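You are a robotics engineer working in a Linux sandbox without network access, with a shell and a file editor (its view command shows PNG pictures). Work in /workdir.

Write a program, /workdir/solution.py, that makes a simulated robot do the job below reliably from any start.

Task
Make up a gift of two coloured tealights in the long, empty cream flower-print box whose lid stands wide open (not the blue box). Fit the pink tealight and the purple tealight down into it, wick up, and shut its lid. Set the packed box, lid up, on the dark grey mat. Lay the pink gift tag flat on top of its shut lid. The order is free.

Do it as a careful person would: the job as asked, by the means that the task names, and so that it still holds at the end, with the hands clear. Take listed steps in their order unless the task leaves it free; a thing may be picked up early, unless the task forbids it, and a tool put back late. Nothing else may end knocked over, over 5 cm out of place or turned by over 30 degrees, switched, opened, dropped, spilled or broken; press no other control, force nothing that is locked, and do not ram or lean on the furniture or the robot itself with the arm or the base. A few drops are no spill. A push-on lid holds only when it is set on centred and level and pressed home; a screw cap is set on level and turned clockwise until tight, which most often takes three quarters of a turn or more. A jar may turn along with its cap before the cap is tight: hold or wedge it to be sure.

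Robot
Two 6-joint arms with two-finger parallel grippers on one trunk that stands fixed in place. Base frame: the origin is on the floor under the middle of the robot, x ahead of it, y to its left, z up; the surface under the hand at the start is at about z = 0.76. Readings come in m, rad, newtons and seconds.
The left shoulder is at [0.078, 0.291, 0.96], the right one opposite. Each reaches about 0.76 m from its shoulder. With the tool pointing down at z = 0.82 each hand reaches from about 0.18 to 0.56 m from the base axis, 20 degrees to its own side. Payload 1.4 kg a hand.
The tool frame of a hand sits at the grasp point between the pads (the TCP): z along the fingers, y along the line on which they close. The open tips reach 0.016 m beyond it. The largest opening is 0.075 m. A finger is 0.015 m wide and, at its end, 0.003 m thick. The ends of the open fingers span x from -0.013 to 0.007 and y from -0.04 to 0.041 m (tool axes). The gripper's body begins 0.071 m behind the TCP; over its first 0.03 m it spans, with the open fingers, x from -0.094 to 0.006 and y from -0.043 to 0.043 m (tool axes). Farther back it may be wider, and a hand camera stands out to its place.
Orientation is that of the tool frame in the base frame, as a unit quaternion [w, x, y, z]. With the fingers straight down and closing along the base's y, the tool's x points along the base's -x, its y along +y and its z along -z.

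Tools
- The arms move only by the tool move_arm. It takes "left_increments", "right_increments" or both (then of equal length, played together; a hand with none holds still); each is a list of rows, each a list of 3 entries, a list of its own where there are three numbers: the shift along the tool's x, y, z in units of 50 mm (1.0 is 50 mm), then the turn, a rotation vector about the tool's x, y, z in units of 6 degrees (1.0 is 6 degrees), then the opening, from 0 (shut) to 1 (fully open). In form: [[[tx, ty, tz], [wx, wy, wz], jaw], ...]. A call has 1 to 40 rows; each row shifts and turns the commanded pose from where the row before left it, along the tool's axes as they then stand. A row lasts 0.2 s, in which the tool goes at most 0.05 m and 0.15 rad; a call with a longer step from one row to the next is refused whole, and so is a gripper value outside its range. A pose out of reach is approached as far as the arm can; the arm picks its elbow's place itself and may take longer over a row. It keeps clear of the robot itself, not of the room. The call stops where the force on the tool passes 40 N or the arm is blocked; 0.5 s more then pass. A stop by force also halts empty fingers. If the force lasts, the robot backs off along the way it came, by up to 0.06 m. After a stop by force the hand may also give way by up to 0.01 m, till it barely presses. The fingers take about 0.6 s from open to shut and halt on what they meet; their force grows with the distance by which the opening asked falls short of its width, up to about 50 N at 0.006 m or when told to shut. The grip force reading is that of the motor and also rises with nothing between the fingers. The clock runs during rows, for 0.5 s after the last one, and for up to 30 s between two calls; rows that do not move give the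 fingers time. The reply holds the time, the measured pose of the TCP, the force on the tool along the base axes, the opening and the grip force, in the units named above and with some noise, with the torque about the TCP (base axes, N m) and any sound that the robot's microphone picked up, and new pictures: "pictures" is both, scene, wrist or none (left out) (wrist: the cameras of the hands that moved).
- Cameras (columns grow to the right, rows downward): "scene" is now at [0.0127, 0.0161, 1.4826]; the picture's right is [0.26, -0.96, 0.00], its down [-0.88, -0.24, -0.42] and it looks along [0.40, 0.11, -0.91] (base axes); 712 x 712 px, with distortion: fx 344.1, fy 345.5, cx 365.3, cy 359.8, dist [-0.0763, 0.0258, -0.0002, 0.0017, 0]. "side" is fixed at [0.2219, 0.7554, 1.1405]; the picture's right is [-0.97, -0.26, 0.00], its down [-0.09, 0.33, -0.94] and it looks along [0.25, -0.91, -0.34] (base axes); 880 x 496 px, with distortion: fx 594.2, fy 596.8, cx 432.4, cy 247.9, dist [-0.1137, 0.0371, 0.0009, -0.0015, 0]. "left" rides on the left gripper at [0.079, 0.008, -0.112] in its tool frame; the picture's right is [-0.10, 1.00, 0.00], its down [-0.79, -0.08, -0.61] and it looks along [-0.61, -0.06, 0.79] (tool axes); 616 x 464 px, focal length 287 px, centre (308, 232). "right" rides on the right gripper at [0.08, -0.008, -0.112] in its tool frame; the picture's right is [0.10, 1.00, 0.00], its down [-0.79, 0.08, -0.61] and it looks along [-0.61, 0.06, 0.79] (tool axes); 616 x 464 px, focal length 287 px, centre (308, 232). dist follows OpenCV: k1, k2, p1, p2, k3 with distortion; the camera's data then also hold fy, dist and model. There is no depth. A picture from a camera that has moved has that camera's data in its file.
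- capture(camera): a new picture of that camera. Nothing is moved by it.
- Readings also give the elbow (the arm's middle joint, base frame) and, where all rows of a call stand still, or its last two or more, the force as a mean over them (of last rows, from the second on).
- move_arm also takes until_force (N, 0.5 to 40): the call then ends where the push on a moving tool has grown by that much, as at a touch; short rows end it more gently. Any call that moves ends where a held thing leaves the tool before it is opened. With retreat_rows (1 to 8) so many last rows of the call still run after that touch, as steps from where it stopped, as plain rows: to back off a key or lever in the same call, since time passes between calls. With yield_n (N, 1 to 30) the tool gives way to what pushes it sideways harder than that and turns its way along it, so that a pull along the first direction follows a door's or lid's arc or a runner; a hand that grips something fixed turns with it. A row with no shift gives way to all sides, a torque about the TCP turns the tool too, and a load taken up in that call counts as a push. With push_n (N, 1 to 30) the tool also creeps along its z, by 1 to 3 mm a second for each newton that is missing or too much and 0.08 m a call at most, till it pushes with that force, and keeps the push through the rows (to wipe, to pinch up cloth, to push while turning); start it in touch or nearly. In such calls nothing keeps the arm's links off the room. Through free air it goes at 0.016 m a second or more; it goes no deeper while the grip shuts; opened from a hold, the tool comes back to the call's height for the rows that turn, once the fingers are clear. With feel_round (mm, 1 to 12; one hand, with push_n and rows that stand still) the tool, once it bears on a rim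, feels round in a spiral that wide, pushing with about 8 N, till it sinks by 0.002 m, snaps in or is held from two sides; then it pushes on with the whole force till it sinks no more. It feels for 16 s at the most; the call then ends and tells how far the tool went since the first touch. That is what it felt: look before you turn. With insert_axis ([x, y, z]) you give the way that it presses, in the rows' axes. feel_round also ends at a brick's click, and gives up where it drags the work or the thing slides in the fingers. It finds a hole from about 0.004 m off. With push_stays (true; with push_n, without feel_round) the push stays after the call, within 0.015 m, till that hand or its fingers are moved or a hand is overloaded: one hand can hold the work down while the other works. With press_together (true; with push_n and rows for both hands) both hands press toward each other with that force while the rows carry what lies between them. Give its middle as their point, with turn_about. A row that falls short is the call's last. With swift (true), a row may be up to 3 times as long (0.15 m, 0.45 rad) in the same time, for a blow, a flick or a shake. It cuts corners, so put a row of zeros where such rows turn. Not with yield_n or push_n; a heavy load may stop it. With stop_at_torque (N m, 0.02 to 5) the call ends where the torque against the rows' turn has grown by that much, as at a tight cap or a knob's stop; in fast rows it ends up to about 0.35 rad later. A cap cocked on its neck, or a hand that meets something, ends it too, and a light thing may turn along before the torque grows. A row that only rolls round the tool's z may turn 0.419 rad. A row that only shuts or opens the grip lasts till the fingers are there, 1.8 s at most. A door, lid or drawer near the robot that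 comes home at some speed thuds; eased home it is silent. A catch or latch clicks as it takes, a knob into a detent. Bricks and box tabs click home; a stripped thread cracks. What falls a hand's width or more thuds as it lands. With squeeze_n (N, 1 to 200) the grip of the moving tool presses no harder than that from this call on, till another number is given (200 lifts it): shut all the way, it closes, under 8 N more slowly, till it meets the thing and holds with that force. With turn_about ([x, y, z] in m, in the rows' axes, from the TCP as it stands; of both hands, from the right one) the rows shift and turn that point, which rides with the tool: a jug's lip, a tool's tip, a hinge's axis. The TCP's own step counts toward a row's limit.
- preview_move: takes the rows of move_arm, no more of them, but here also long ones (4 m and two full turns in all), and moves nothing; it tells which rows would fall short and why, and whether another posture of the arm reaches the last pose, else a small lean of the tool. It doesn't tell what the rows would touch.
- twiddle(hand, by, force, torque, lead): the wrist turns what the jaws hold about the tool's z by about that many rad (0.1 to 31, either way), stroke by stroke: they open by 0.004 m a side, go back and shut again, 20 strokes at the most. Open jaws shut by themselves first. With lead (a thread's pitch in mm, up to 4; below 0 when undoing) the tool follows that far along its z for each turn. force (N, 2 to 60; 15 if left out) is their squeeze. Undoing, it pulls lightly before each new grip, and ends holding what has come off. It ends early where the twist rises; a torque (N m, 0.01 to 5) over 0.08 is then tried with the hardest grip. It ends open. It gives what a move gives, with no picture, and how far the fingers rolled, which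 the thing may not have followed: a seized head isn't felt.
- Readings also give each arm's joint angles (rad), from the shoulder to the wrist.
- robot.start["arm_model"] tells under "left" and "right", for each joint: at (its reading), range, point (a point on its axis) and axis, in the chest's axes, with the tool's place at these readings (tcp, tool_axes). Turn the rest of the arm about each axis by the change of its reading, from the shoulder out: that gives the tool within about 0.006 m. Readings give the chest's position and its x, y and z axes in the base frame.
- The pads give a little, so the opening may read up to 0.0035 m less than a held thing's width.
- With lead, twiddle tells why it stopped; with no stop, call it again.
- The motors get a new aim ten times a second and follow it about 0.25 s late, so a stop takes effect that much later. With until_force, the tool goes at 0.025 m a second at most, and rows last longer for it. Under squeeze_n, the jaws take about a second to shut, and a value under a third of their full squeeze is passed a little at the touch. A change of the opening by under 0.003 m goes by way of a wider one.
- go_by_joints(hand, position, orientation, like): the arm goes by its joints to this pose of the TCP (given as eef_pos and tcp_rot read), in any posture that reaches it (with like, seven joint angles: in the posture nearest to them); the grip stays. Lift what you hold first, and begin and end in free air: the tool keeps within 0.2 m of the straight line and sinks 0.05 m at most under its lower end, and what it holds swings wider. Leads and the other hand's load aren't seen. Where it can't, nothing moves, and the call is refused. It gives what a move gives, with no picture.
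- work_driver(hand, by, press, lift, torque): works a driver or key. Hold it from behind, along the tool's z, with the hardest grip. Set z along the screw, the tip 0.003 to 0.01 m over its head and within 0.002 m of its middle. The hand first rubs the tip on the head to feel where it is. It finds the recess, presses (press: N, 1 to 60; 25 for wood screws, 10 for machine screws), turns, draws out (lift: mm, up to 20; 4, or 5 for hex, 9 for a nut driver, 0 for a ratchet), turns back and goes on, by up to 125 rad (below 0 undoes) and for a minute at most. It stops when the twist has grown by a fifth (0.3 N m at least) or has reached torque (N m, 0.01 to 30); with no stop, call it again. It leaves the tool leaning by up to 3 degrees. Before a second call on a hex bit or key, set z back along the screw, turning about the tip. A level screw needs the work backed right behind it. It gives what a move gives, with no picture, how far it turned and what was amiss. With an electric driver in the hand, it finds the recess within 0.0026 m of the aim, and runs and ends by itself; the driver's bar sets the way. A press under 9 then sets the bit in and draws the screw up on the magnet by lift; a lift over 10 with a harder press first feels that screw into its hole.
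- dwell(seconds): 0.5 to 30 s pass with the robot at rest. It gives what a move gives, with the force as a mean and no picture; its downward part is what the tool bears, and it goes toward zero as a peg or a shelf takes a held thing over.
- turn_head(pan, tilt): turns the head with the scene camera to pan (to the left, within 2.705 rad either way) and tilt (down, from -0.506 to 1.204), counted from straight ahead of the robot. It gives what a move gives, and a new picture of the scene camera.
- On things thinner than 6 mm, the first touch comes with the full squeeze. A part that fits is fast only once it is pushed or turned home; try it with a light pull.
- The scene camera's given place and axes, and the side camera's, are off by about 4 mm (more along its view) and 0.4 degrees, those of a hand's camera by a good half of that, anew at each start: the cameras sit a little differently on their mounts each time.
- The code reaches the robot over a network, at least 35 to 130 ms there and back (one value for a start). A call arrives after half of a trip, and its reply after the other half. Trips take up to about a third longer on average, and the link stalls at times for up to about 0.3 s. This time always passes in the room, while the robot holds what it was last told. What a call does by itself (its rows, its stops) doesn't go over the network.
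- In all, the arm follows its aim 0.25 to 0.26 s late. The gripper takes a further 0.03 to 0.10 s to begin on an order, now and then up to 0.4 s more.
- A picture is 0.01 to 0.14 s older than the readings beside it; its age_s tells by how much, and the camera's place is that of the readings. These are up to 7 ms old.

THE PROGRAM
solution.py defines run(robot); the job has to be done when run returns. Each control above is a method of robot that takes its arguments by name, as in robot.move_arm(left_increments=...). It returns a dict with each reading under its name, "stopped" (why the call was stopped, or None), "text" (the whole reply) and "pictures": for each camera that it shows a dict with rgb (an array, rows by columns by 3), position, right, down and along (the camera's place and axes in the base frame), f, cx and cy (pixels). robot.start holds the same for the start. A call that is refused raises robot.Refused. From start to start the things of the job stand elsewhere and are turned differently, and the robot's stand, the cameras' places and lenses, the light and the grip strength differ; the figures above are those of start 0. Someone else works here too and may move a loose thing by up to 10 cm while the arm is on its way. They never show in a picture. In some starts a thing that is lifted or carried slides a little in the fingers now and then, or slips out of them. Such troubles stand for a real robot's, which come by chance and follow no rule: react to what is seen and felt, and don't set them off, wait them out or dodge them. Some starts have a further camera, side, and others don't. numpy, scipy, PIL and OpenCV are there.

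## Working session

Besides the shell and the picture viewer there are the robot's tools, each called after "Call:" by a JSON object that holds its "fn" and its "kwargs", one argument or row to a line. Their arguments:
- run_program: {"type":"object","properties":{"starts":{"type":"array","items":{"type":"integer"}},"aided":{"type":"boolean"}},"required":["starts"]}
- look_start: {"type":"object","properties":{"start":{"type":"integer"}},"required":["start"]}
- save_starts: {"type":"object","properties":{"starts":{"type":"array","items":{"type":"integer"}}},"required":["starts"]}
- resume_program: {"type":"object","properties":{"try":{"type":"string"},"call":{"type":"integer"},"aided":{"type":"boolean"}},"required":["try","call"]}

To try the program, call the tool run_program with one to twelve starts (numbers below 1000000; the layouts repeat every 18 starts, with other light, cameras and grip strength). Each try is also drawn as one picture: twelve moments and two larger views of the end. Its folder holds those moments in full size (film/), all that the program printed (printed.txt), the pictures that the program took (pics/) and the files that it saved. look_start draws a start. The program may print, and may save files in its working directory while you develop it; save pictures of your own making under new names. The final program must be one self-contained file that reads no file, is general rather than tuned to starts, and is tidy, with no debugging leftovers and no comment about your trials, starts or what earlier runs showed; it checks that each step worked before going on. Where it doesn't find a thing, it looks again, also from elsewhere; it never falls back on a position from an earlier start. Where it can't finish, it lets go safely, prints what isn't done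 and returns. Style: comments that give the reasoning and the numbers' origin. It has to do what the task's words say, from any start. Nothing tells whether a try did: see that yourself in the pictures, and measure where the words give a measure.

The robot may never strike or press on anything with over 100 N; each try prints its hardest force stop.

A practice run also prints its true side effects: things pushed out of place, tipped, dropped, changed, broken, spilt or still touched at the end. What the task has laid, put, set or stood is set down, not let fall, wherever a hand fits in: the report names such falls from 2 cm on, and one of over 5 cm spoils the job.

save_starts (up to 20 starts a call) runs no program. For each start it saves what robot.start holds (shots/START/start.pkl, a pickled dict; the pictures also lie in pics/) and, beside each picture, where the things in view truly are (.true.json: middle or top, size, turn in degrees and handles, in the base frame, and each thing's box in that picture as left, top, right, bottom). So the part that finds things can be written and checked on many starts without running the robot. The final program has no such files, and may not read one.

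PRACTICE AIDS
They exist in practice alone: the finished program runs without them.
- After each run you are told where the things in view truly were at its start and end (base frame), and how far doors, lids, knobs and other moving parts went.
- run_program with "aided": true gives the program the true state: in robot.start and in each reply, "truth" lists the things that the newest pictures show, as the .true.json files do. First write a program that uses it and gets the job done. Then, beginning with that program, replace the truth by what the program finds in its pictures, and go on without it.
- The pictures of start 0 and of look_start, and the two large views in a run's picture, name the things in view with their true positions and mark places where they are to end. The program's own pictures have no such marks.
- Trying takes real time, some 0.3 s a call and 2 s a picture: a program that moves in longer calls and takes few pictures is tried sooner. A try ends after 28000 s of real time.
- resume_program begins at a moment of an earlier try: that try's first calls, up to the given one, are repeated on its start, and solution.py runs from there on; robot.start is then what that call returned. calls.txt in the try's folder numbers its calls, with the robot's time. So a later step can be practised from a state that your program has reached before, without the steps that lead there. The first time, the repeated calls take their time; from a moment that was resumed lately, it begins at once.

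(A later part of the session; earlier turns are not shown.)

```bash
cd /workdir && ls && cat runs/049_start324/out.txt | cut -c1-220 | head -120
```

```text
__pycache__
build.sh
dev
mk.sh
pics
runs
shots
solution.py
src
src_old
start0
summ.py
v
== survey [] call 0 t=0
   1 line l to [152.3 553.7 976. ] err [-2.4 -0.5  1.7] rot [-0.2  0.5  0. ] f [1.6, 2.5, 0.4] w 0.0751
   2 line r to [ 152.3 -553.7  976. ] err [ 0.3  1.4 -1.4] rot [ 0.3 -0.   0.4] f [-0.6, 1.4, -1.3] w 0.0746
      search mat 1.00@0.307,0.180 0.54@0.325,0.170 0.54@0.287,0.188
      fit 3 scene mat 1.00/112 s0 d [0.5 0.5 0. ] at [309.  181.1 760. ] tilt 0.0 yaw 151.8 
      search box 0.81@0.482,0.058 0.65@0.485,0.050 0.62@0.482,0.068
      fit 3 scene box 0.97/172 s0 d [ 0.2 -0.8 -0.3] at [482.7  56.7 762.2] tilt 0.4 yaw -81.6 lid 120 truth-est [ 2.3 -1.7  2.8] tilt 0
      search tag 1.00@0.328,-0.177 0.72@0.682,-0.013 0.71@0.625,-0.070
      fit 3 scene tag 1.00/44 s0 d [ 0.9  0.3 -0.1] at [ 328.4 -177.2  762.4] tilt 0.0 yaw 5.9 truth-est [ 4.6 -2.8 -2.4] tilt 0
      search pink 0.98@0.497,-0.062 0.56@0.863,-0.043 0.54@0.792,-0.487
      fit 3 scene pink 1.00/32 s0 d [-1.2  0.9  0. ] at [496.3 -61.6 762.5] tilt 0.6 truth-est [ 3.7 -1.4  2.5] tilt 0
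      search purple 0.98@0.510,0.273 0.58@0.805,-0.398 0.52@0.797,-0.355
      fit 3 scene purple 1.00/32 s0 d [0.4 0.1 0. ] at [510.4 272.6 762.5] tilt 0.6 truth-est [ 5.6  1.4 -2.5] tilt 0
== calibrate ['left'] call 3 t=11
   4 line l to [281.5 133.5 879.9] err [ 1.3  1.8 -3. ] rot [ 0.2  0.1 -0. ] f [0.8, 0.5, 2.0] w 0.0751
      fit 5 left mat 1.00/112 s2 d [-1.   0.4 -0. ] at [308.2 181.9 760. ] tilt 0.0 yaw 151.9 truth-est [ 3.8 -1.9  0. ] tilt 0
      fit 5 left box 0.91/68 s2 d [ 0.7 -0.4  1.8] at [481.8  56.8 763.9] tilt 0.8 yaw -81.4 lid 122 truth-est [ 3.2 -1.8  1.1] tilt 0
   7 line l to [269.7 158.7 884. ] err [ 1.5 -1.2 -0. ] rot [ 0.1 -0.6  0.2] f [1.9, -1.5, 0.5] w 0.0751
      fit 8 left mat 1.00/101 s1 d [-0.6 -0.6  0. ] at [308.2 181.7 759.9] tilt 0.1 yaw 151.7 truth-est [ 3.8 -1.7  0.1] tilt 0
   9 line l to [330.5 144.6 955.6] err [-1.2 -1.  -0.1] rot [-0.1 -0.  -0.3] f [-4.1, 2.2, -1.6] w 0.0751
      fit 10 left mat 0.99/110 s1 d [-0.1  0.2 -0. ] at [308.2 181.9 759.9] tilt 0.1 yaw 151.8 truth-est [ 3.8 -1.9  0.1] tilt 0
      fit 10 left purple 1.00/32 s1 d [ 0.2  0.3 -0.5] at [510.2 273.9 762. ] tilt 0.9 truth-est [ 5.8  0.1 -2. ] tilt 0
      fit 10 left fingers 1.00/72 s1
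      fit 10 left fingers 1.00/72 s5
      fit 10 left fingers 1.00/72 s3
      fit 10 left fingers 1.00/72 s1
== calibrate ['right'] call 10 t=38
   11 line l to [152.3 553.7 976. ] err [ 0.4 -1.1  0.1] rot [-0.1  0.   0.4] f [0.5, 0.6, -0.4] w 0.0751
   13 line r to [262.4 181.9 883.9] err [ 4.3 -0.5 -0. ] rot [ 0.1 -0.1 -0.3] f [-0.2, -3.2, 0.4] w 0.0746
      fit 14 right mat 1.00/102 s3 d [-0.8  0.4 -0. ] at [307.1 182.3 759.9] tilt 0.1 yaw 151.5 truth-est [ 4.9 -2.3  0.1] tilt 0
   16 line r to [330.8 142.4 883.9] err [-1.4 -0.6 -5.9] rot [-0.7  0.2  0.5] f [4.0, 5.8, 0.1] w 0.0746
      fit 17 right mat 1.00/96 s2 d [-0.6 -0.4 -0. ] at [306.6 181.9 759.9] tilt 0.1 yaw 151.4 truth-est [ 5.4 -1.9  0.1] tilt 0
      fit 17 right purple 1.00/32 s1 d [-0.2 -0.1  0.3] at [508.6 273.4 762.5] tilt 0.6 truth-est [ 7.4  0.6 -2.5] tilt 0
   18 line r to [280.3 133.9 879.9] err [-0.2 -0.4 -0.4] rot [-0.1  0.1 -0.6] f [2.7, 4.9, 0.3] w 0.0746
      fit 19 right mat 1.00/112 s2 d [-0.1 -0.6  0. ] at [306.4 181.3 759.9] tilt 0.1 yaw 151.5 truth-est [ 5.6 -1.3  0.1] tilt 0
      fit 19 right box 0.97/63 s1 d [ 0.2 -0.3  0.1] at [479.6  55.3 763.5] tilt 0.9 yaw -81.2 lid 122 truth-est [ 5.4 -0.3  1.5] tilt 0
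      fit 19 right fingers 1.00/72 s8
      fit 19 right fingers 1.00/72 s6
      fit 19 right fingers 1.00/72 s4
      fit 19 right fingers 1.00/72 s8
== survey [] call 19 t=79
   20 line r to [ 152.3 -553.7  976. ] err [ 1.2  0.2 -1.4] rot [ 0.1 -0.2  0.5] f [0.1, -0.2, -0.3] w 0.0746
      fit 21 scene mat 1.00/112 s0 d [ 0.   0.1 -0. ] at [306.1 179.6 759.9] tilt 0.1 yaw 151.5 
      fit 21 scene box 0.95/172 s1 d [ 1.   0.2 -0.6] at [480.   54.1 763.1] tilt 1.3 yaw -81.3 lid 122 truth-est [5.  0.9 1.9] tilt 0
      fit 21 scene tag 1.00/44 s0 d [ 0.1 -0.  -0.1] at [ 325.7 -180.7  762.4] tilt 0.1 yaw 6.1 truth-est [ 7.3  0.7 -2.4] tilt 0
      fit 21 scene pink 1.00/32 s0 d [-0.  -0.   0.1] at [494.4 -64.4 762.6] tilt 1.0 truth-est [5.6 1.4 2.4] tilt 0
      fit 21 scene purple 1.00/32 s0 d [-0.  0.  0.] at [508.4 271.1 762.1] tilt 0.5 truth-est [ 7.6  2.9 -2.1] tilt 0
== set_box [] call 21 t=88
== take left box lean 15 at [-80.5  -1.7  22.5] call 21
   22 line l to [466.6 133.5 845.9] err [-1.7  0.3  2.3] rot [-0.1 -0.1 -0.1] f [0.5, 0.6, 1.7] w 0.0211
      fit 23 left purple 1.00/32 s3 d [ 0.9  0.6 -0.5] at [509.3 271.8 761.6] tilt 0.6 truth-est [ 6.7  2.2 -1.6] tilt 0
      fit 23 left box 0.91/165 s2 d [ 0.5  0.4 -0.5] at [480.7  55.  762.8] tilt 1.2 yaw -81.1 lid 123 truth-est [ 4.3 -0.   2.2] tilt 0
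   24 line l to [467.  134.2 807.8] err [-0.5 -0.1 -1.9] rot [-0.1  0.5 -0.2] f [0.3, 0.0, 1.1] w 0.0211
      fit 25 left purple 1.00/32 s1 d [ 0.4  0.3 -0.4] at [509.1 271.9 762.4] tilt 0.7 truth-est [ 6.9  2.1 -2.4] tilt 0
      fit 25 left box 0.94/126 s2 d [-0.1  0.5  0.2] at [480.6  55.5 763.1] tilt 1.1 yaw -81.2 lid 123 truth-est [ 4.4 -0.5  1.9] tilt 0
   26 line l to [467.  134.8 807.9] err [-1.5  1.  -3.7] rot [0.3 0.4 0.2] f [0.4, -0.3, -1.4] w 0.0211
   27 line l to [467.  134.8 807.9] err [0.2 0.1 0.8] rot [-0.1 -0.2 -0.1] f [-2.3, 1.5, -1.2] w 0.0211
   28 line l to [467.  134.8 785.9] err [ 1.2 -0.2  2.8] rot [-0.2 -0.4 -0. ] f [-0.8, -0.8, 1.1] w 0.0211
   29 grip (0,) -> 0.0005 moved [-1.3  0.4 -1.7] f [-1.6, 1.2, 1.3]
   30 line l to [467.  134.8 819.9] err [ 0.5  0.3 -2.7] rot [0.4 0.5 0. ] f [0.7, 0.2, -3.2] w 0.0005
      fit 31 left box 0.82/78 s0 d [0.2 0.  1.5] at [481.4  56.1 793.8] tilt 2.3 yaw -80.8 lid 124 truth-est [ 3.6 -1.1  0.2] tilt 1
      fit 31 left purple 1.00/32 s1 d [-0.2 -0.   0.1] at [509.5 272.8 762. ] tilt 0.7 truth-est [ 6.5  1.2 -2. ] tilt 0
== put left box call 31
   33 line l to [387.4 183.1 821.2] err [ 4.4 -2.2  3.7] rot [-0.2 -0.8 -0.2] f [2.6, -1.7, -0.6] w 0.0005
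      fit 34 left box 0.94/79 s1 d [ 0.  -0.7 -0.9] at [311.6 178.5 800.5] tilt 0.4 yaw 179.4 lid 123 truth-est [5.4 1.5 1.5] tilt 3
      fit 34 left mat 1.00/60 s2 d [-0.2 -0.6  0. ] at [306.6 180.6 760. ] tilt 0.1 yaw 151.5 truth-est [ 5.4 -0.6  0. ] tilt 0
   35 line l to [386.9 183.6 803. ] err [-3.  -0.4 -0.7] rot [-0.2  0.1  0. ] f [0.6, 0.8, 0.6] w 0.0005
      fit 36 left box 0.91/78 s0 d [-0.  -0.3 -1. ] at [302.3 180.1 777.1] tilt 0.5 yaw -179.8 lid 122 truth-est [4.7 2.9 2.9] tilt 2
      fit 36 left mat 1.00/48 s2 d [-0.  -0.4  0. ] at [306.6 180.2 760. ] tilt 0.1 yaw 151.5 truth-est [ 5.4 -0.2  0. ] tilt 0
   37 line l to [387.  183.3 803.6] err [-0.5  0.6 -0.7] rot [0.3 0.3 0.1] f [-3.2, 2.2, 0.2] w 0.0005
   38 line l to [387.  183.3 792.6] err [ 0.1 -1.4 -0. ] rot [ 0.1 -0.3  0.1] f [0.4, 0.0, 2.5] w 0.0005
== release ['left'] call 38 t=125
   39 grip (0.018,) -> 0.018 moved [-1.2  0.8 -1.4] f [-1.7, 1.7, 0.1]
   40 line l to [385.9 182.7 841.2] err [-1.1  0.2 -1. ] rot [ 0.  -0.   0.1] f [-0.2, -0.5, -2.5] w 0.018
== survey [] call 40 t=128
   42 line l to [152.3 553.7 976. ] err [ 0.5 -1.6  2.6] rot [ 0.  -0.3 -0.2] f [1.5, 3.4, 1.4] w 0.018
      fit 43 scene mat 0.84/63 s0 d [0.1 0.  0. ] at [306.7 180.2 760. ] tilt 0.0 yaw 151.6 
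      search mat 0.43@0.305,0.180 0.35@0.307,0.114 0.31@0.286,0.114
      fit 43 scene mat 0.84/63 s0 d [1.9 0.2 0. ] at [307.  180.4 760. ] tilt 0.0 yaw 151.7 
      fit 43 scene mat 0.15/89 s0 d [-2.5  1.5 -0. ] at [304.1 115.7 760. ] tilt 0.0 yaw -179.7  BAD
      fit 43 scene mat 0.86/63 s0 d [0.4 0.2 0. ] at [307.  180.4 760. ] tilt 0.0 yaw 151.7 
      fit 43 scene box 0.89/159 s0 d [-0.4  1.   0. ] at [306.4 179.7 769. ] tilt 0.0 yaw -179.9 lid 123 truth-est [ 5.6  1.3 -0. ] tilt 0
      fit 43 scene tag 1.00/44 s0 d [ 0. -0. -0.] at [ 325.6 -180.6  762.4] tilt 0.1 yaw 6.1 truth-est [ 7.4  0.6 -2.4] tilt 0
      fit 43 scene pink 1.00/32 s0 d [-0. -0.  0.] at [494.6 -64.4 762.6] tilt 1.4 truth-est [5.4 1.4 2.4] tilt 0
      fit 43 scene purple 1.00/32 s0 d [-0.1 -0.   0. ] at [509.2 271.7 761.3] tilt 0.9 truth-est [ 6.8  2.3 -1.3] tilt 0
== pack ['pink'] call 43 t=139
== take right pink lean 20 at [-4.  0. 22.] call 43
   44 line r to [490.6 -66.4 844.6] err [1.9 4.1 1. ] rot [ 0.7  0.  -0. ] f [-1.7, 0.4, 1.8] w 0.0541
      fit 45 right purple 1.00/32 s2 d [ 0.1 -0.1 -0.3] at [509.4 271.6 761. ] tilt 1.0 truth-est [ 6.6  2.4 -1. ] tilt 0
      fit 45 right pink 1.00/32 s2 d [-1.3  0.3  1.1] at [493.  -64.3 763.7] tilt 0.6 truth-est [7.  1.3 1.3] tilt 0
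   46 line r to [489.4 -66.2 807.7] err [-1.9 -2.3  1.2] rot [-0.1 -0.   0.4] f [1.7, 1.3, 1.7] w 0.0541
      fit 47 right purple 1.00/16 s1 d [ 0.1  0.  -0.1] at [509.7 271.8 760.7] tilt 1.0 truth-est [ 6.3  2.2 -0.7] tilt 0
      fit 47 right pink 1.00/32 s2 d [ 0.1 -0.  -0.2] at [493.  -64.4 763.5] tilt 0.5 truth-est [7.  1.4 1.5] tilt 0
   48 line r to [489.7 -66.3 807.5] err [-1.7 -2.  -2.2] rot [-0.6  0.4 -0.2] f [-5.0, -3.2, 0.1] w 0.0541
   49 line r to [489.7 -66.3 807.5] err [2.4 0.5 1.3] rot [ 0.4 -0.2 -0.2] f [4.3, 3.0, -1.2] w 0.0541
   50 line r to [489.7 -66.3 785.5] err [-0.8 -0.5  2. ] rot [-0.1  0.3 -0.2] f [-0.8, 0.0, 1.6] w 0.0541
   51 grip (0,) -> 0.035 moved [-0.7 -0.5 -1.3] f [-0.7, 0.1, 2.2]
   52 line r to [489.7 -66.3 819.5] err [ 2.  -0.4 -5.2] rot [-0.1  0.   0.1] f [3.6, 2.3, -3.2] w 0.035
      fit 53 right pink 1.00/32 s5 d [-1.7 -0.3  1. ] at [494.6 -63.6 792.3] tilt 3.4 truth-est [ 7.4  1.6 -0.3] tilt 0
      fit 53 right purple 1.00/24 s1 d [-0.  -0.1  0.1] at [509.7 271.7 760.8] tilt 1.1 truth-est [ 6.3  2.3 -0.8] tilt 0
== put right pink call 53
   54 line r to [328.6 173.3 833.6] err [ 0.7 -2.7  0.1] rot [-0.2  0.  -0.3] f [-0.5, 0.3, 1.3] w 0.035
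      fit 55 right pink 1.00/32 s5 d [ 1.   1.3 -0.2] at [339.9 177.3 814.3] tilt 28.9 truth-est [  2.1  -1.3 -11.3] tilt 28
      fit 55 right mat 0.76/55 s1 d [-0.1  0.1  0. ] at [306.8 180.  760. ] tilt 0.0 yaw 151.6 truth-est [ 5.2 -0.  -0. ] tilt 0
      fit 55 right purple 1.00/32 s1 d [-0.1 -0.   0.1] at [509.6 271.8 760.8] tilt 1.0 truth-est [ 6.4  2.2 -0.8] tilt 0
      fit 55 right box 0.89/121 s5 d [-0.4  0.4 -0.1] at [305.9 180.1 768.9] tilt 0.1 yaw -179.6 lid 122 truth-est [6.1 0.9 0.1] tilt 0
   56 line r to [327.4 173.5 823.1] err [-0.1  1.   0.7] rot [ 0.3 -0.2  0.1] f [-0.5, -4.0, 0.7] w 0.035
      fit 57 right pink 1.00/32 s3 d [ 0.4  0.8 -0.1] at [338.1 181.2 804. ] tilt 29.7 truth-est [  0.9   0.8 -12. ] tilt 27
      fit 57 right mat 0.75/56 s2 d [-0.  -0.2 -0. ] at [307.  179.6 760. ] tilt 0.0 yaw 151.7 truth-est [5.  0.4 0. ] tilt 0
      fit 57 right purple 1.00/32 s0 d [ 0.1  0.  -0.1] at [510.2 271.8 760.6] tilt 1.0 truth-est [ 5.8  2.2 -0.6] tilt 0
      fit 57 right box 0.91/119 s1 d [-0.  0. -0.] at [305.9 180.2 768.8] tilt 0.1 yaw -179.5 lid 123 truth-est [6.1 0.8 0.2] tilt 0
   58 line r to [327.4 173.1 823.5] err [-0.1  1.1 -0.1] rot [ 0.  -0.1 -0.1] f [-1.6, -5.2, -0.5] w 0.035
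   59 line r to [327.4 173.1 801.5] err [-1.6 -2.   0.5] rot [-0.1 -0.  -0.1] f [-1.9, -3.2, 2.2] w 0.035
== release ['right'] call 59 t=174
   60 grip (0.0465,) -> 0.0468 moved [ 0.2 -0.2 -0. ] f [-0.1, -2.2, 0.6]
   61 line r to [305.3 154.2 844.4] err [ 0.1 -1.8 -2.4] rot [-0.3  0.2  0.3] f [2.7, 6.2, -0.6] w 0.0468
== inspect ['pink'] call 61 t=177
   62 line r to [305.9 179.6 864.4] err [-1.8  1.1  5.3] rot [ 0.3 -0.4 -0.3] f [-4.4, -8.4, -1.4] w 0.0749
      fit 63 right mat 0.53/36 s2 d [ 0.1  0.2 -0.1] at [307.  180.  759.9] tilt 0.0 yaw 151.4 truth-est [5.  0.  0.1] tilt 0 BAD
      fit 63 right purple 1.00/32 s0 d [ 0.  0. -0.] at [510.3 271.8 760.5] tilt 1.0 truth-est [ 5.7  2.2 -0.5] tilt 0
```

```bash
cd /workdir && cat build.sh && cat src/a_geometry.py
```

```text
#!/bin/sh
cd /workdir; cat src/a_geometry.py src/b_vision.py src/c_motion.py src/d_job.py > solution.py
[ "$1" = final ] || cat dev/tail.py >> solution.py
python3 -m py_compile solution.py && wc -l solution.py
"""Make up the gift: box on the mat, two tealights in it, lid shut, tag on top.

The order is free, so the open box goes to the mat first. There the hands can stand nearly
upright for the fine work, and the packed box need not be carried. Only where the mat is too
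near the chest is the box packed on the bare desk and then set on the mat.

The arms' readings are some degrees off. One Kalman filter therefore estimates the arms' errors
together with the places of the things, from the things' edges in every picture. Each step looks
first, acts, and is judged by a new picture; what has slipped or was moved is sought again.

Lengths are in metres and angles in radians. A pose is a 4 x 4 matrix.
"""
import contextlib
import copy
import itertools
import math
from collections import namedtuple

import cv2
import numpy as np

DEG = math.pi / 180
X, Y, Z = np.eye(3)

# Heights and sizes of the things, measured on the desk.
TABLE = 0.760
PAD = 0.005                         # the grid pad's thickness
MAT = (0.125, 0.100, 0.009)
TAG = (0.090, 0.050, 0.001)
BOX = (0.162, 0.040, 0.019)
WALL = 0.001
LID_WIDTH, FLAP = 0.0395, 0.0085    # the tuck flap hangs square from the lid's free edge
HINGE = np.array([0, -0.0195, 0.020])   # box axes: x along it, y to its front, z up from its foot
LID_OPEN, LID_STOP = 122 * DEG, 135 * DEG
SHUT_BOX = (0.162, 0.040, 0.0205)
LIGHT_RADIUS, LIGHT_HEIGHT = 0.018, 0.015
WAX_RADIUS = 0.0175
LIGHTS = ("pink", "purple")
THINGS = ("mat", "box", "tag") + LIGHTS

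# The arms, from robot.start["arm_model"], in the form that has a closed inverse.
SIDES = {"left": 1, "right": -1}
SHOULDER_OUT, UPPER_ARM, WRIST_LINK = 0.020, 0.264, 0.074
FOREARM, FOREARM_BEND = math.hypot(0.060, 0.245), math.atan2(0.060, 0.245)
WRIST_TO_TCP = np.array([0.044, 0, 0.1663])
JOINT_LOW = np.array([-2.5, -1.536, 0.035, -1.536, -1.535, -2.059])
JOINT_HIGH = np.array([2.5, 2.059, 3.054, 1.536, 1.535, 2.059])
TIP = 0.016                         # the fingertips reach this far beyond the TCP
FULL_OPENING = 0.075
# Round one fingertip, in the tool's axes with y counted from the finger's inner face.
FINGER_CORNERS = ((0.0034, 0.0069, 0.002), (0.0054, 0.0027, TIP), (0.0054, 0, TIP), (-0.0054, 0, TIP),
                  (-0.0107, 0, 0.0105), (-0.0225, 0, -0.004))
CHEST_PLATE = (0.163, 0.42, 0.86)   # its front, half width and top, from the pictures; it hangs low over the desk
# The robot keeps its hand off a chest plate and off the shoulders' posts. These balls (x, y, z in
# the tool's frame, radius) for camera, body and fingers match preview_move to within 0.017 m.
CHEST_FRONT, CHEST_HEIGHT, CHEST_HALF_THICKNESS, POST_RADIUS = 0.138, 0.832, 0.011, 0.031
HAND_BALLS = np.array([(0.09, 0, -0.12, 0.036), (-0.046, 0.017, -0.078, 0.083), (-0.046, -0.017, -0.078, 0.083),
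                       (-0.007, 0.033, -0.012, 0.046), (-0.007, -0.033, -0.012, 0.046)])


# ---------------------------------------------------------------------------------------------
# Geometry and kinematics
# ---------------------------------------------------------------------------------------------

def pose(shift=(0, 0, 0), turn=(0, 0, 0)):
    """The pose with this position and this rotation vector."""
    result = np.eye(4)
    result[:3, :3] = cv2.Rodrigues(np.array(turn, float))[0]
    result[:3, 3] = shift
    return result


def inverse(frame):
    result = np.eye(4)
    result[:3, :3] = frame[:3, :3].T
    result[:3, 3] = -frame[:3, 3] @ frame[:3, :3]
    return result


def apply(frame, points):
    return np.asarray(points, float) @ frame[:3, :3].T + frame[:3, 3]


def shifted(frame, shift):
    """The same axes, moved by a shift in the base frame."""
    result = frame.copy()
    result[:3, 3] += shift
    return result


def turn_of(frame):
    return cv2.Rodrigues(np.ascontiguousarray(frame[:3, :3]))[0].ravel()


def yaw_of(frame):
    return math.atan2(frame[1, 0], frame[0, 0])


def tilt_of(frame):
    return math.acos(min(1.0, max(-1.0, frame[2, 2])))


def wrap(angle, period=2 * math.pi):
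    return (angle + period / 2) % period - period / 2


def distance(a, b):
    """Between two poses, seen from above."""
    return math.hypot(*(a[:2, 3] - b[:2, 3]))


def between(start, end, step):
    """Poses on the straight way to end, at most step apart and turning by at most 3 steps each."""
    shift, turn = end[:3, 3] - start[:3, 3], turn_of(inverse(start) @ end)
    count = math.ceil(max(np.linalg.norm(shift) / step, np.linalg.norm(turn) / (3 * step), 1))
    return [shifted(start @ pose(turn=turn * t), shift * t) for t in np.arange(1, count + 1) / count]


def hand_pose(tip, yaw, lean):
    """The tool with its fingertips' middle at tip.

    At yaw 0 the jaws close along y and the camera is on the side of -x. With a positive lean
    the fingers point away from the camera's side.
    """
    return pose(tip, Z * yaw) @ pose(turn=Y * (math.pi - lean)) @ pose(-Z * TIP)


def shoulder(side):
    return np.array([0.06, 0.3 * SIDES[side], 0.96])


def forward(side, q):
    """The tool's pose at the joint angles swing, shoulder, elbow, pitch, side tilt and roll."""
    slopes = np.array([q[1], q[1] + q[2] - FOREARM_BEND, q[1] + q[2] + q[3]])
    links = np.array([UPPER_ARM, FOREARM, WRIST_LINK])
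    wrist = pose((SHOULDER_OUT + links @ np.sin(slopes), 0, links @ np.cos(slopes)), Y * slopes[2])
    hand = pose(turn=X * q[4]) @ pose(turn=Z * q[5]) @ pose(WRIST_TO_TCP)
    return pose(shoulder(side), Z * q[0]) @ wrist @ hand


def backward(side, tool):
    """The joint angles for a tool pose, and how much farther the arm could stretch."""
    wrist = apply(tool, -WRIST_TO_TCP) - shoulder(side)
    swing = math.atan2(wrist[1], wrist[0])
    axes = pose(turn=-Z * swing) @ tool
    slope = math.atan2(axes[0, 2], axes[2, 2]) % (2 * math.pi)
    out = math.hypot(wrist[0], wrist[1]) - SHOULDER_OUT - WRIST_LINK * math.sin(slope)
    up = wrist[2] - WRIST_LINK * math.cos(slope)
    span = math.hypot(out, up)
    cosine = (span ** 2 - UPPER_ARM ** 2 - FOREARM ** 2) / (2 * UPPER_ARM * FOREARM)
    bend = math.acos(min(1.0, max(-1.0, cosine)))
    lift = math.atan2(out, up) - math.atan2(FOREARM * math.sin(bend),
                                            UPPER_ARM + FOREARM * math.cos(bend))
    elbow = bend + FOREARM_BEND
    q = np.array([swing, lift, elbow, slope - lift - elbow,
                  math.asin(min(1.0, max(-1.0, -axes[1, 2]))), math.atan2(axes[1, 0], axes[1, 1])])
    return q, UPPER_ARM + FOREARM - span


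def body_gap(side, q):
    """How far the hand keeps from the robot's own chest and shoulder."""
    centres = apply(forward(side, q), HAND_BALLS[:, :3])
    plate = np.hypot(np.maximum(centres[:, 0] - CHEST_FRONT, 0),
                     np.maximum(np.abs(centres[:, 2] - CHEST_HEIGHT) - CHEST_HALF_THICKNESS, 0))
    post = np.hypot(*(centres - shoulder(side))[:, :2].T) - POST_RADIUS
    return (np.minimum(plate, post) - HAND_BALLS[:, 3]).min()


def plate_gap(points):
    """How far these points keep from the chest plate, which the robot minds only for its own parts."""
    x, y, z = np.transpose(points)
    return np.linalg.norm(np.maximum(np.column_stack([x, np.abs(y), z]) - CHEST_PLATE, 0), axis=1).min()


def hand_points(opening):
    """Points on the fingers' edges and under the camera, in the tool's frame.

    A finger is a wedge: its back flares by 0.85 and its thickness by 0.3 of the depth from its tip.
    """
    fingers = [(x, sign * (opening / 2 + y), TIP - depth)
               for depth in np.arange(0, 0.07, 0.004) for sign in (1, -1)
               for x in (0.0054, -0.0054 - 0.85 * depth) for y in (0, 0.0027 + 0.3 * depth)]
    camera = [(x, y, z) for x, z in ((0.06, -0.095), (0.08, -0.11), (0.105, -0.13)) for y in (-0.03, 0, 0.03)]
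    return np.array(fingers + camera)


def read_pose(reply, side):
    w, *axis = reply[side + "_tcp_rot"]
    size = np.linalg.norm(axis)
    return pose(reply[side + "_eef_pos"], np.array(axis) * 2 * math.atan2(size, w) / max(size, 1e-9))
```

```bash
cd /workdir && cat runs/049_start324/out.txt | cut -c1-220 | sed -n '120,400p' | grep -v "fit .* \(mat\|purple\|fingers\)" | head -150
```

```text
      fit 63 right box 0.85/171 s2 d [ 0.2  0.7 -0.1] at [306.1 180.8 768.7] tilt 0.1 yaw -179.4 lid 115 truth-est [ 4.9 -1.8  0.3] tilt 0
      search pink 1.00@0.330,0.178 0.28@0.239,0.247 0.27@0.368,0.262
      fit 63 right pink 1.00/26 s1 d [2.6 0.2 0.9] at [332.6 178.1 770.6] tilt 4.1 truth-est [ 4.4  0.9 -0.6] tilt 0
   packed {'pink': (array([-26.7,   3. ,   1.9]), 4.1)}
== survey [] call 63 t=181
   64 line r to [ 152.3 -553.7  976. ] err [ 0.9 -1.5 -1.7] rot [-0.1  0.3 -0.1] f [2.5, -4.3, 2.0] w 0.0749
      fit 65 scene box 0.68/158 s4 d [-0.1 -1.1  0.1] at [305.8 179.6 768.8] tilt 0.0 yaw -179.0 lid 115 truth-est [ 5.2 -0.6  0.2] tilt 0
      search box 0.38@0.301,0.181 0.36@0.250,0.152 0.35@0.250,0.116
      fit 65 scene box 0.88/158 s4 d [ 4.3 -3.4  1. ] at [305.6 177.3 770. ] tilt 0.4 yaw -179.3 lid 125 truth-est [ 5.4  1.7 -1. ] tilt 0
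      fit 65 scene box 0.88/158 s3 d [-0.2 -3.5  1. ] at [305.7 177.3 770. ] tilt 0.4 yaw -179.4 lid 125 truth-est [ 5.3  1.7 -1. ] tilt 0
      fit 65 scene tag 1.00/44 s0 d [-0. -0. -0.] at [ 325.  -181.3  762.4] tilt 0.2 yaw 6.0 truth-est [ 8.   1.3 -2.4] tilt 0
== pack ['purple'] call 65 t=190
== take left purple lean 15 at [-3.1  0.  22.5] call 65
   66 line l to [507.2 272.4 843.1] err [-1.2  1.1  2.4] rot [ 0.1 -0.   0.1] f [1.8, -0.4, 2.1] w 0.0541
   68 line l to [507.7 272.7 804.6] err [ 1.1 -0.5 -1.3] rot [0.1 0.1 0. ] f [-0.6, -0.1, 1.1] w 0.0541
   70 line l to [507.7 272.8 804.6] err [-2.9  0.5 -1.3] rot [-0.   0.6 -0.1] f [0.3, -0.6, -0.7] w 0.0541
   71 line l to [507.7 272.8 804.6] err [ 2.5 -1.4  0.5] rot [-0.3 -0.4 -0.1] f [-2.4, -0.2, -0.8] w 0.0541
   72 line l to [507.7 272.8 782.6] err [ 0.8 -0.6  0.5] rot [ 0.  -0.1  0. ] f [0.7, -0.9, 1.5] w 0.0541
   73 grip (0,) -> 0.0353 moved [-0.6  0.5 -2.7] f [1.8, 0.5, 1.7]
   74 line l to [507.7 272.8 816.6] err [-1.9  0.1 -4. ] rot [ 0.   0.5 -0.1] f [0.2, -0.4, -2.5] w 0.0353
== put left purple call 75
   77 line l to [275.  173.  834.6] err [ 0.2  1.2 -1.5] rot [-0.1 -0.1  0. ] f [4.2, -2.2, -0.9] w 0.0353
      fit 78 left box 0.83/118 s4 d [ 0.5  1.3 -1.9] at [306.  178.7 768.2] tilt 1.8 yaw -179.3 lid 126 truth-est [5.  0.3 0.8] tilt 0
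   79 line l to [276.1 174.5 822.4] err [0.4 0.1 0.4] rot [ 0.3 -0.1  0.3] f [-0.8, 0.6, 1.4] w 0.0353
      fit 80 left box 0.87/109 s2 d [ 0.   0.2 -0.2] at [306.1 178.8 768. ] tilt 2.0 yaw -179.3 lid 126 truth-est [4.9 0.2 1. ] tilt 0
   81 line l to [275.8 174.5 800.4] err [-2.1  0.6 -1. ] rot [ 0.1  0.1 -0.1] f [-2.0, 0.7, 1.1] w 0.0353
== release ['left'] call 81 t=227
   82 grip (0.0465,) -> 0.0469 moved [-0.2  0.1 -0.3] f [-1.9, 0.7, 0.4]
   83 line l to [295.9 161.3 841.5] err [ 0.9  0.8 -1.6] rot [-0.1 -0.2  0.2] f [0.6, 1.3, -1.5] w 0.0469
== inspect ['purple', 'pink'] call 83 t=230
   84 line l to [306.1 203.1 860.5] err [-0.2 -0.5  0. ] rot [ 0.2  0.5 -0.2] f [0.8, -2.0, 2.5] w 0.075
      fit 85 left box 0.88/167 s5 d [ 0.2  2.  -0.3] at [306.3 180.8 767.7] tilt 0.1 yaw 179.4 lid 124 truth-est [4.7 0.2 1.3] tilt 0
      search purple 1.00@0.261,0.184 0.28@0.245,0.242 0.27@0.365,0.229
      search pink 1.00@0.327,0.181 0.28@0.363,0.230 0.27@0.245,0.242
      fit 85 left pink 1.00/29 s2 d [ 3.3 -0.3  1.6] at [330.6 180.5 770.2] tilt 5.9 truth-est [ 5.4 -0.5 -0.2] tilt 0
   packed {'purple': (array([40.2, -2.4,  2. ]), 9.4), 'pink': (array([-24.9,   0.1,   2.6]), 6.0)}
== survey [] call 85 t=234
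   86 line l to [152.3 553.7 976. ] err [-0.5 -0.3 -1.1] rot [-0.   0.   0.3] f [-0.9, -2.9, -1.9] w 0.075
      search mat 0.46@0.306,0.173 0.34@0.300,0.110 0.31@0.330,0.163
      fit 87 scene box 0.80/159 s1 d [ 0.4 -0.5  0. ] at [306.1 180.3 767.6] tilt 0.1 yaw 179.4 lid 125 truth-est [4.9 0.7 1.4] tilt 0
      search box 0.45@0.301,0.179 0.35@0.250,0.149 0.35@0.309,0.182
      fit 87 scene box 0.79/159 s2 d [2.2 0.3 0.8] at [302.8 179.3 769.7] tilt 0.2 yaw 179.3 lid 132 truth-est [ 8.2  1.7 -0.7] tilt 0
      fit 87 scene box 0.81/159 s2 d [ 1.8 -1.6  0.6] at [307.5 179.3 769.5] tilt 0.4 yaw 179.4 lid 133 truth-est [ 3.5  1.7 -0.5] tilt 0
      fit 87 scene tag 1.00/44 s0 d [ 0.  0. -0.] at [ 324.7 -181.6  762.4] tilt 0.2 yaw 6.1 truth-est [ 8.3  1.6 -2.4] tilt 0
== shut_lid [] call 87 t=241
   88 line l to [305.  202.5 864. ] err [1.8 2.5 3.9] rot [-0.3 -0.8 -0. ] f [1.0, 0.2, 1.0] w 0.075
      fit 89 left box 0.87/97 s9 d [ 0.1 -0.1  0. ] at [306.1 180.2 767.6] tilt 0.2 yaw 179.3 lid 131 truth-est [4.9 0.8 1.4] tilt 0
   90 line l to [305.2 202.4 864. ] err [-2.6 -1.3 -0.8] rot [0.  0.2 0.3] f [-2.9, 2.2, -0.1] w 0.075
   91 line l to [305.2 202.4 864. ] err [-0.6 -0.1 -0.6] rot [ 0.2  0.2 -0.2] f [-2.8, 0.3, 0.1] w 0.075
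   92 line l to [305.1 202.3 818. ] err [-0.1 -0.5  0.9] rot [ 0.1  0.1 -0.2] f [-0.8, 0.1, 3.9] w 0.075
   !! 93 click None
   TEXT 93 heard: click
   93 line l to [304.2 135.3 801.1] err [-0.9  0.1  4.5] rot [-0.3  0.1 -0.2] f [-3.6, 2.2, 6.9] w 0.075
   94 line l to [304.4 135.4 861.1] err [-0.7 -0.3 -1.5] rot [ 0.2  0.  -0. ] f [0.8, 0.3, -2.7] w 0.075
      fit 95 left box 0.88/67 s9 d [ 8.2 -1.6  0.6] at [314.3 178.6 768.2] tilt 0.0 yaw 179.5 lid 0 truth-est [-3.3  2.4  0.8] tilt 0
== survey [] call 95 t=261
   96 line l to [152.3 553.7 976. ] err [ 1.  -2.   0.6] rot [-0.4  0.1 -0.1] f [1.3, -0.4, -0.8] w 0.075
      fit 97 scene box 0.70/100 s1 d [0.5 1.3 0.1] at [314.8 179.9 768.3] tilt 0.0 yaw 179.5 lid 0 truth-est [-3.8  1.1  0.7] tilt 0
      search box 0.63@0.302,0.183 0.53@0.304,0.191 0.51@0.347,0.183
      fit 97 scene box 0.81/100 s0 d [ 1.8 -2.5  0.6] at [303.9 180.4 769.5] tilt 0.7 yaw 179.5 lid 0 truth-est [ 7.1  0.6 -0.5] tilt 0
      fit 97 scene box 0.46/100 s0 d [ 1.5 -2.9 -0. ] at [305.  187.5 768.9] tilt 0.0 yaw -173.0 lid 0 truth-est [ 6.  -6.5  0.1] tilt 0 BAD
      fit 97 scene box 0.64/100 s0 d [-3.4 -2.9  0.6] at [343.5 180.  769.5] tilt 0.5 yaw 179.4 lid 0 truth-est [-32.5   1.   -0.5] tilt 0 BAD
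      fit 97 scene box 0.68/100 s0 d [1.8 1.6 0.6] at [316.1 180.2 769.5] tilt 0.6 yaw 179.5 lid 0 truth-est [-5.1  0.8 -0.5] tilt 0
      fit 97 scene tag 1.00/44 s0 d [-0. -0. -0.] at [ 324.1 -181.7  762.4] tilt 0.2 yaw 6.1 truth-est [ 8.9  1.7 -2.4] tilt 0
== lay_tag [] call 97 t=267
== take right tag lean 0 at [18.  0. 16.] call 97
   98 line r to [ 342.  -179.7  838.4] err [0.8 1.3 1.7] rot [ 0.3 -0.  -0. ] f [-0.6, -1.8, 1.5] w 0.0658
      fit 99 right tag 1.00/44 s5 d [ 0.1 -0.2 -0.9] at [ 324.2 -181.9  761.5] tilt 0.1 yaw 6.0 truth-est [ 8.8  1.9 -1.5] tilt 0
   100 line r to [ 342.1 -180.   799.5] err [-1.7 -0.8 -0.7] rot [ 0.1 -0.1 -0. ] f [-0.3, -0.1, 1.8] w 0.0658
      fit 101 right tag 1.00/41 s1 d [ 0.1 -0.  -0.1] at [ 324.3 -181.9  761.4] tilt 0.3 yaw 6.0 truth-est [ 8.7  1.9 -1.4] tilt 0
   102 line r to [ 342.1 -180.   773.4] err [-1.8 -0.2  5.5] rot [-0.1  0.6 -0. ] f [-2.1, -2.1, 8.3] w 0.0658
   103 grip (0,) -> 0.0492 moved [0.2 2.1 0.3] f [-1.6, -0.7, 7.9]
   104 line r to [ 342.1 -180.   811.4] err [-0.6 -0.4 -2.5] rot [-0.3  0.6 -0.2] f [-2.0, -1.5, -3.2] w 0.0492
      fit 105 right tag 1.00/29 s1 d [-0.1  0.6 -0.4] at [ 325.7 -181.8  791.6] tilt 0.2 yaw 5.9 truth-est [ 8.3  3.8 -2.6] tilt 0
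== put right tag call 105
   107 line r to [298.2 180.7 826.4] err [ 0.2 -0.3  1. ] rot [ 0.3 -0.2  0.1] f [-1.9, -6.3, 0.6] w 0.0492
      fit 108 right tag 0.97/29 s4 d [0.8 0.9 2. ] at [315.9 180.7 811.3] tilt 2.2 yaw 179.8 truth-est [ 8.1  0.3 -3.3] tilt 1
      fit 108 right box 0.81/21 s2 d [-0.7  0.4 -0.5] at [314.1 180.4 767.8] tilt 0.1 yaw 179.5 lid 0 truth-est [-3.1  0.6  1.2] tilt 0
   109 line r to [297.3 180.3 814.5] err [-0.5 -0.5 -6.2] rot [-0.9 -0.1  0.2] f [-5.3, -11.9, -0.4] w 0.0492
      fit 110 right tag 1.00/29 s2 d [ 0.4 -0.   2.8] at [314.4 180.9 796.1] tilt 2.1 yaw 179.5 truth-est [ 3.6  1.1 -4.1] tilt 0
      fit 110 right box 0.70/20 s1 d [ 0.  -0.   0.1] at [314.3 180.4 767.8] tilt 0.1 yaw 179.4 lid 0 truth-est [-3.3  0.6  1.2] tilt 0
   111 line r to [297.6 180.3 812.3] err [-1.3 -0.1  2. ] rot [-0.1 -0.3 -0.3] f [-1.2, -0.4, 0.0] w 0.0492
   112 line r to [297.6 180.3 812.3] err [-0.7 -1.2 -3.3] rot [-0.2  0.4  0.2] f [0.8, 3.6, 1.0] w 0.0492
   113 line r to [297.6 180.3 801.3] err [ 0.1 -0.4  4.8] rot [-0.2  0.3  0.1] f [-3.2, -8.1, 2.2] w 0.0492
== release ['right'] call 113 t=305
   114 grip (0.062,) -> 0.0621 moved [ 0.6  0.7 -4.2] f [-2.6, -6.8, 0.5]
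   115 line r to [298.3 180.6 851.9] err [ 9.9 20.4 10.8] rot [ 6.8 -3.  -0.2] f [1.0, 2.7, -1.4] w 0.0621
      fit 116 right box 0.90/29 s23 d [-7.9  0.4  0.8] at [306.4 180.8 768.5] tilt 0.2 yaw 179.5 lid 0 truth-est [4.6 0.2 0.5] tilt 0
      fit 116 right tag 0.98/40 s13 d [-2.1 -0.3  0.4] at [312.2 179.6 788.1] tilt 0.2 yaw 179.4 truth-est [6.8 0.4 0.9] tilt 0
== survey [] call 116 t=309
PRINT Looking afresh: the right arm stopped: it fell short
== survey [] call 119 t=324
   120 line r to [ 152.3 -553.7  976. ] err [-0.8  0.1  0. ] rot [-0.1  0.5  0.3] f [0.8, -3.6, 2.0] w 0.0621
      fit 121 scene box 0.46/52 s0 d [1.  0.4 0.1] at [315.3 180.7 767.8] tilt 0.0 yaw 179.7 lid 0 truth-est [-4.3  0.3  1.2] tilt 0 BAD
      search box 0.33@0.436,0.161 0.31@0.302,0.171 0.31@0.437,0.170
      fit 121 scene box 0.44/54 s0 d [2.6 0.2 0.4] at [316.9 180.5 769.8] tilt 0.4 yaw 179.8 lid 0 truth-est [-5.9  0.5 -0.8] tilt 0 BAD
      search box 0.56@0.417,0.133 0.56@0.417,0.122 0.49@0.415,0.045
      fit 121 scene tag 0.86/44 s6 d [-0.2 -0.  -0.2] at [312.  179.6 787.9] tilt 0.2 yaw 179.5 truth-est [7.  0.4 1.1] tilt 0
      fit 121 scene box 0.46/52 s0 d [0.7 0.4 0.1] at [315.  180.8 767.8] tilt 0.0 yaw 179.6 lid 0 truth-est [-4.   0.2  1.2] tilt 0 BAD
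      search box 0.32@0.436,0.161 0.31@0.302,0.171 0.31@0.437,0.170
      fit 121 scene box 0.45/55 s0 d [2.4 0.1 0.4] at [316.7 180.5 769.9] tilt 0.4 yaw 179.7 lid 0 truth-est [-5.7  0.5 -0.9] tilt 0 BAD
      search box 0.56@0.417,0.122 0.56@0.417,0.133 0.49@0.402,-0.125
      fit 122 scene box 0.63/52 s10 d [-5.2 -1.3 -0.2] at [309.1 179.1 767.5] tilt 0.1 yaw -179.8 lid 0 truth-est [1.9 1.9 1.5] tilt 0 BAD
      search box 0.33@0.307,0.173 0.32@0.304,0.164 0.29@0.433,0.126
      fit 122 scene box 0.51/57 s1 d [16.7 -2.   0.4] at [331.  178.3 770. ] tilt 0.6 yaw -179.5 lid 0 truth-est [-20.    2.7  -1. ] tilt 0 BAD
PRINT The gift is made up.
END t=329 cpu=23
```

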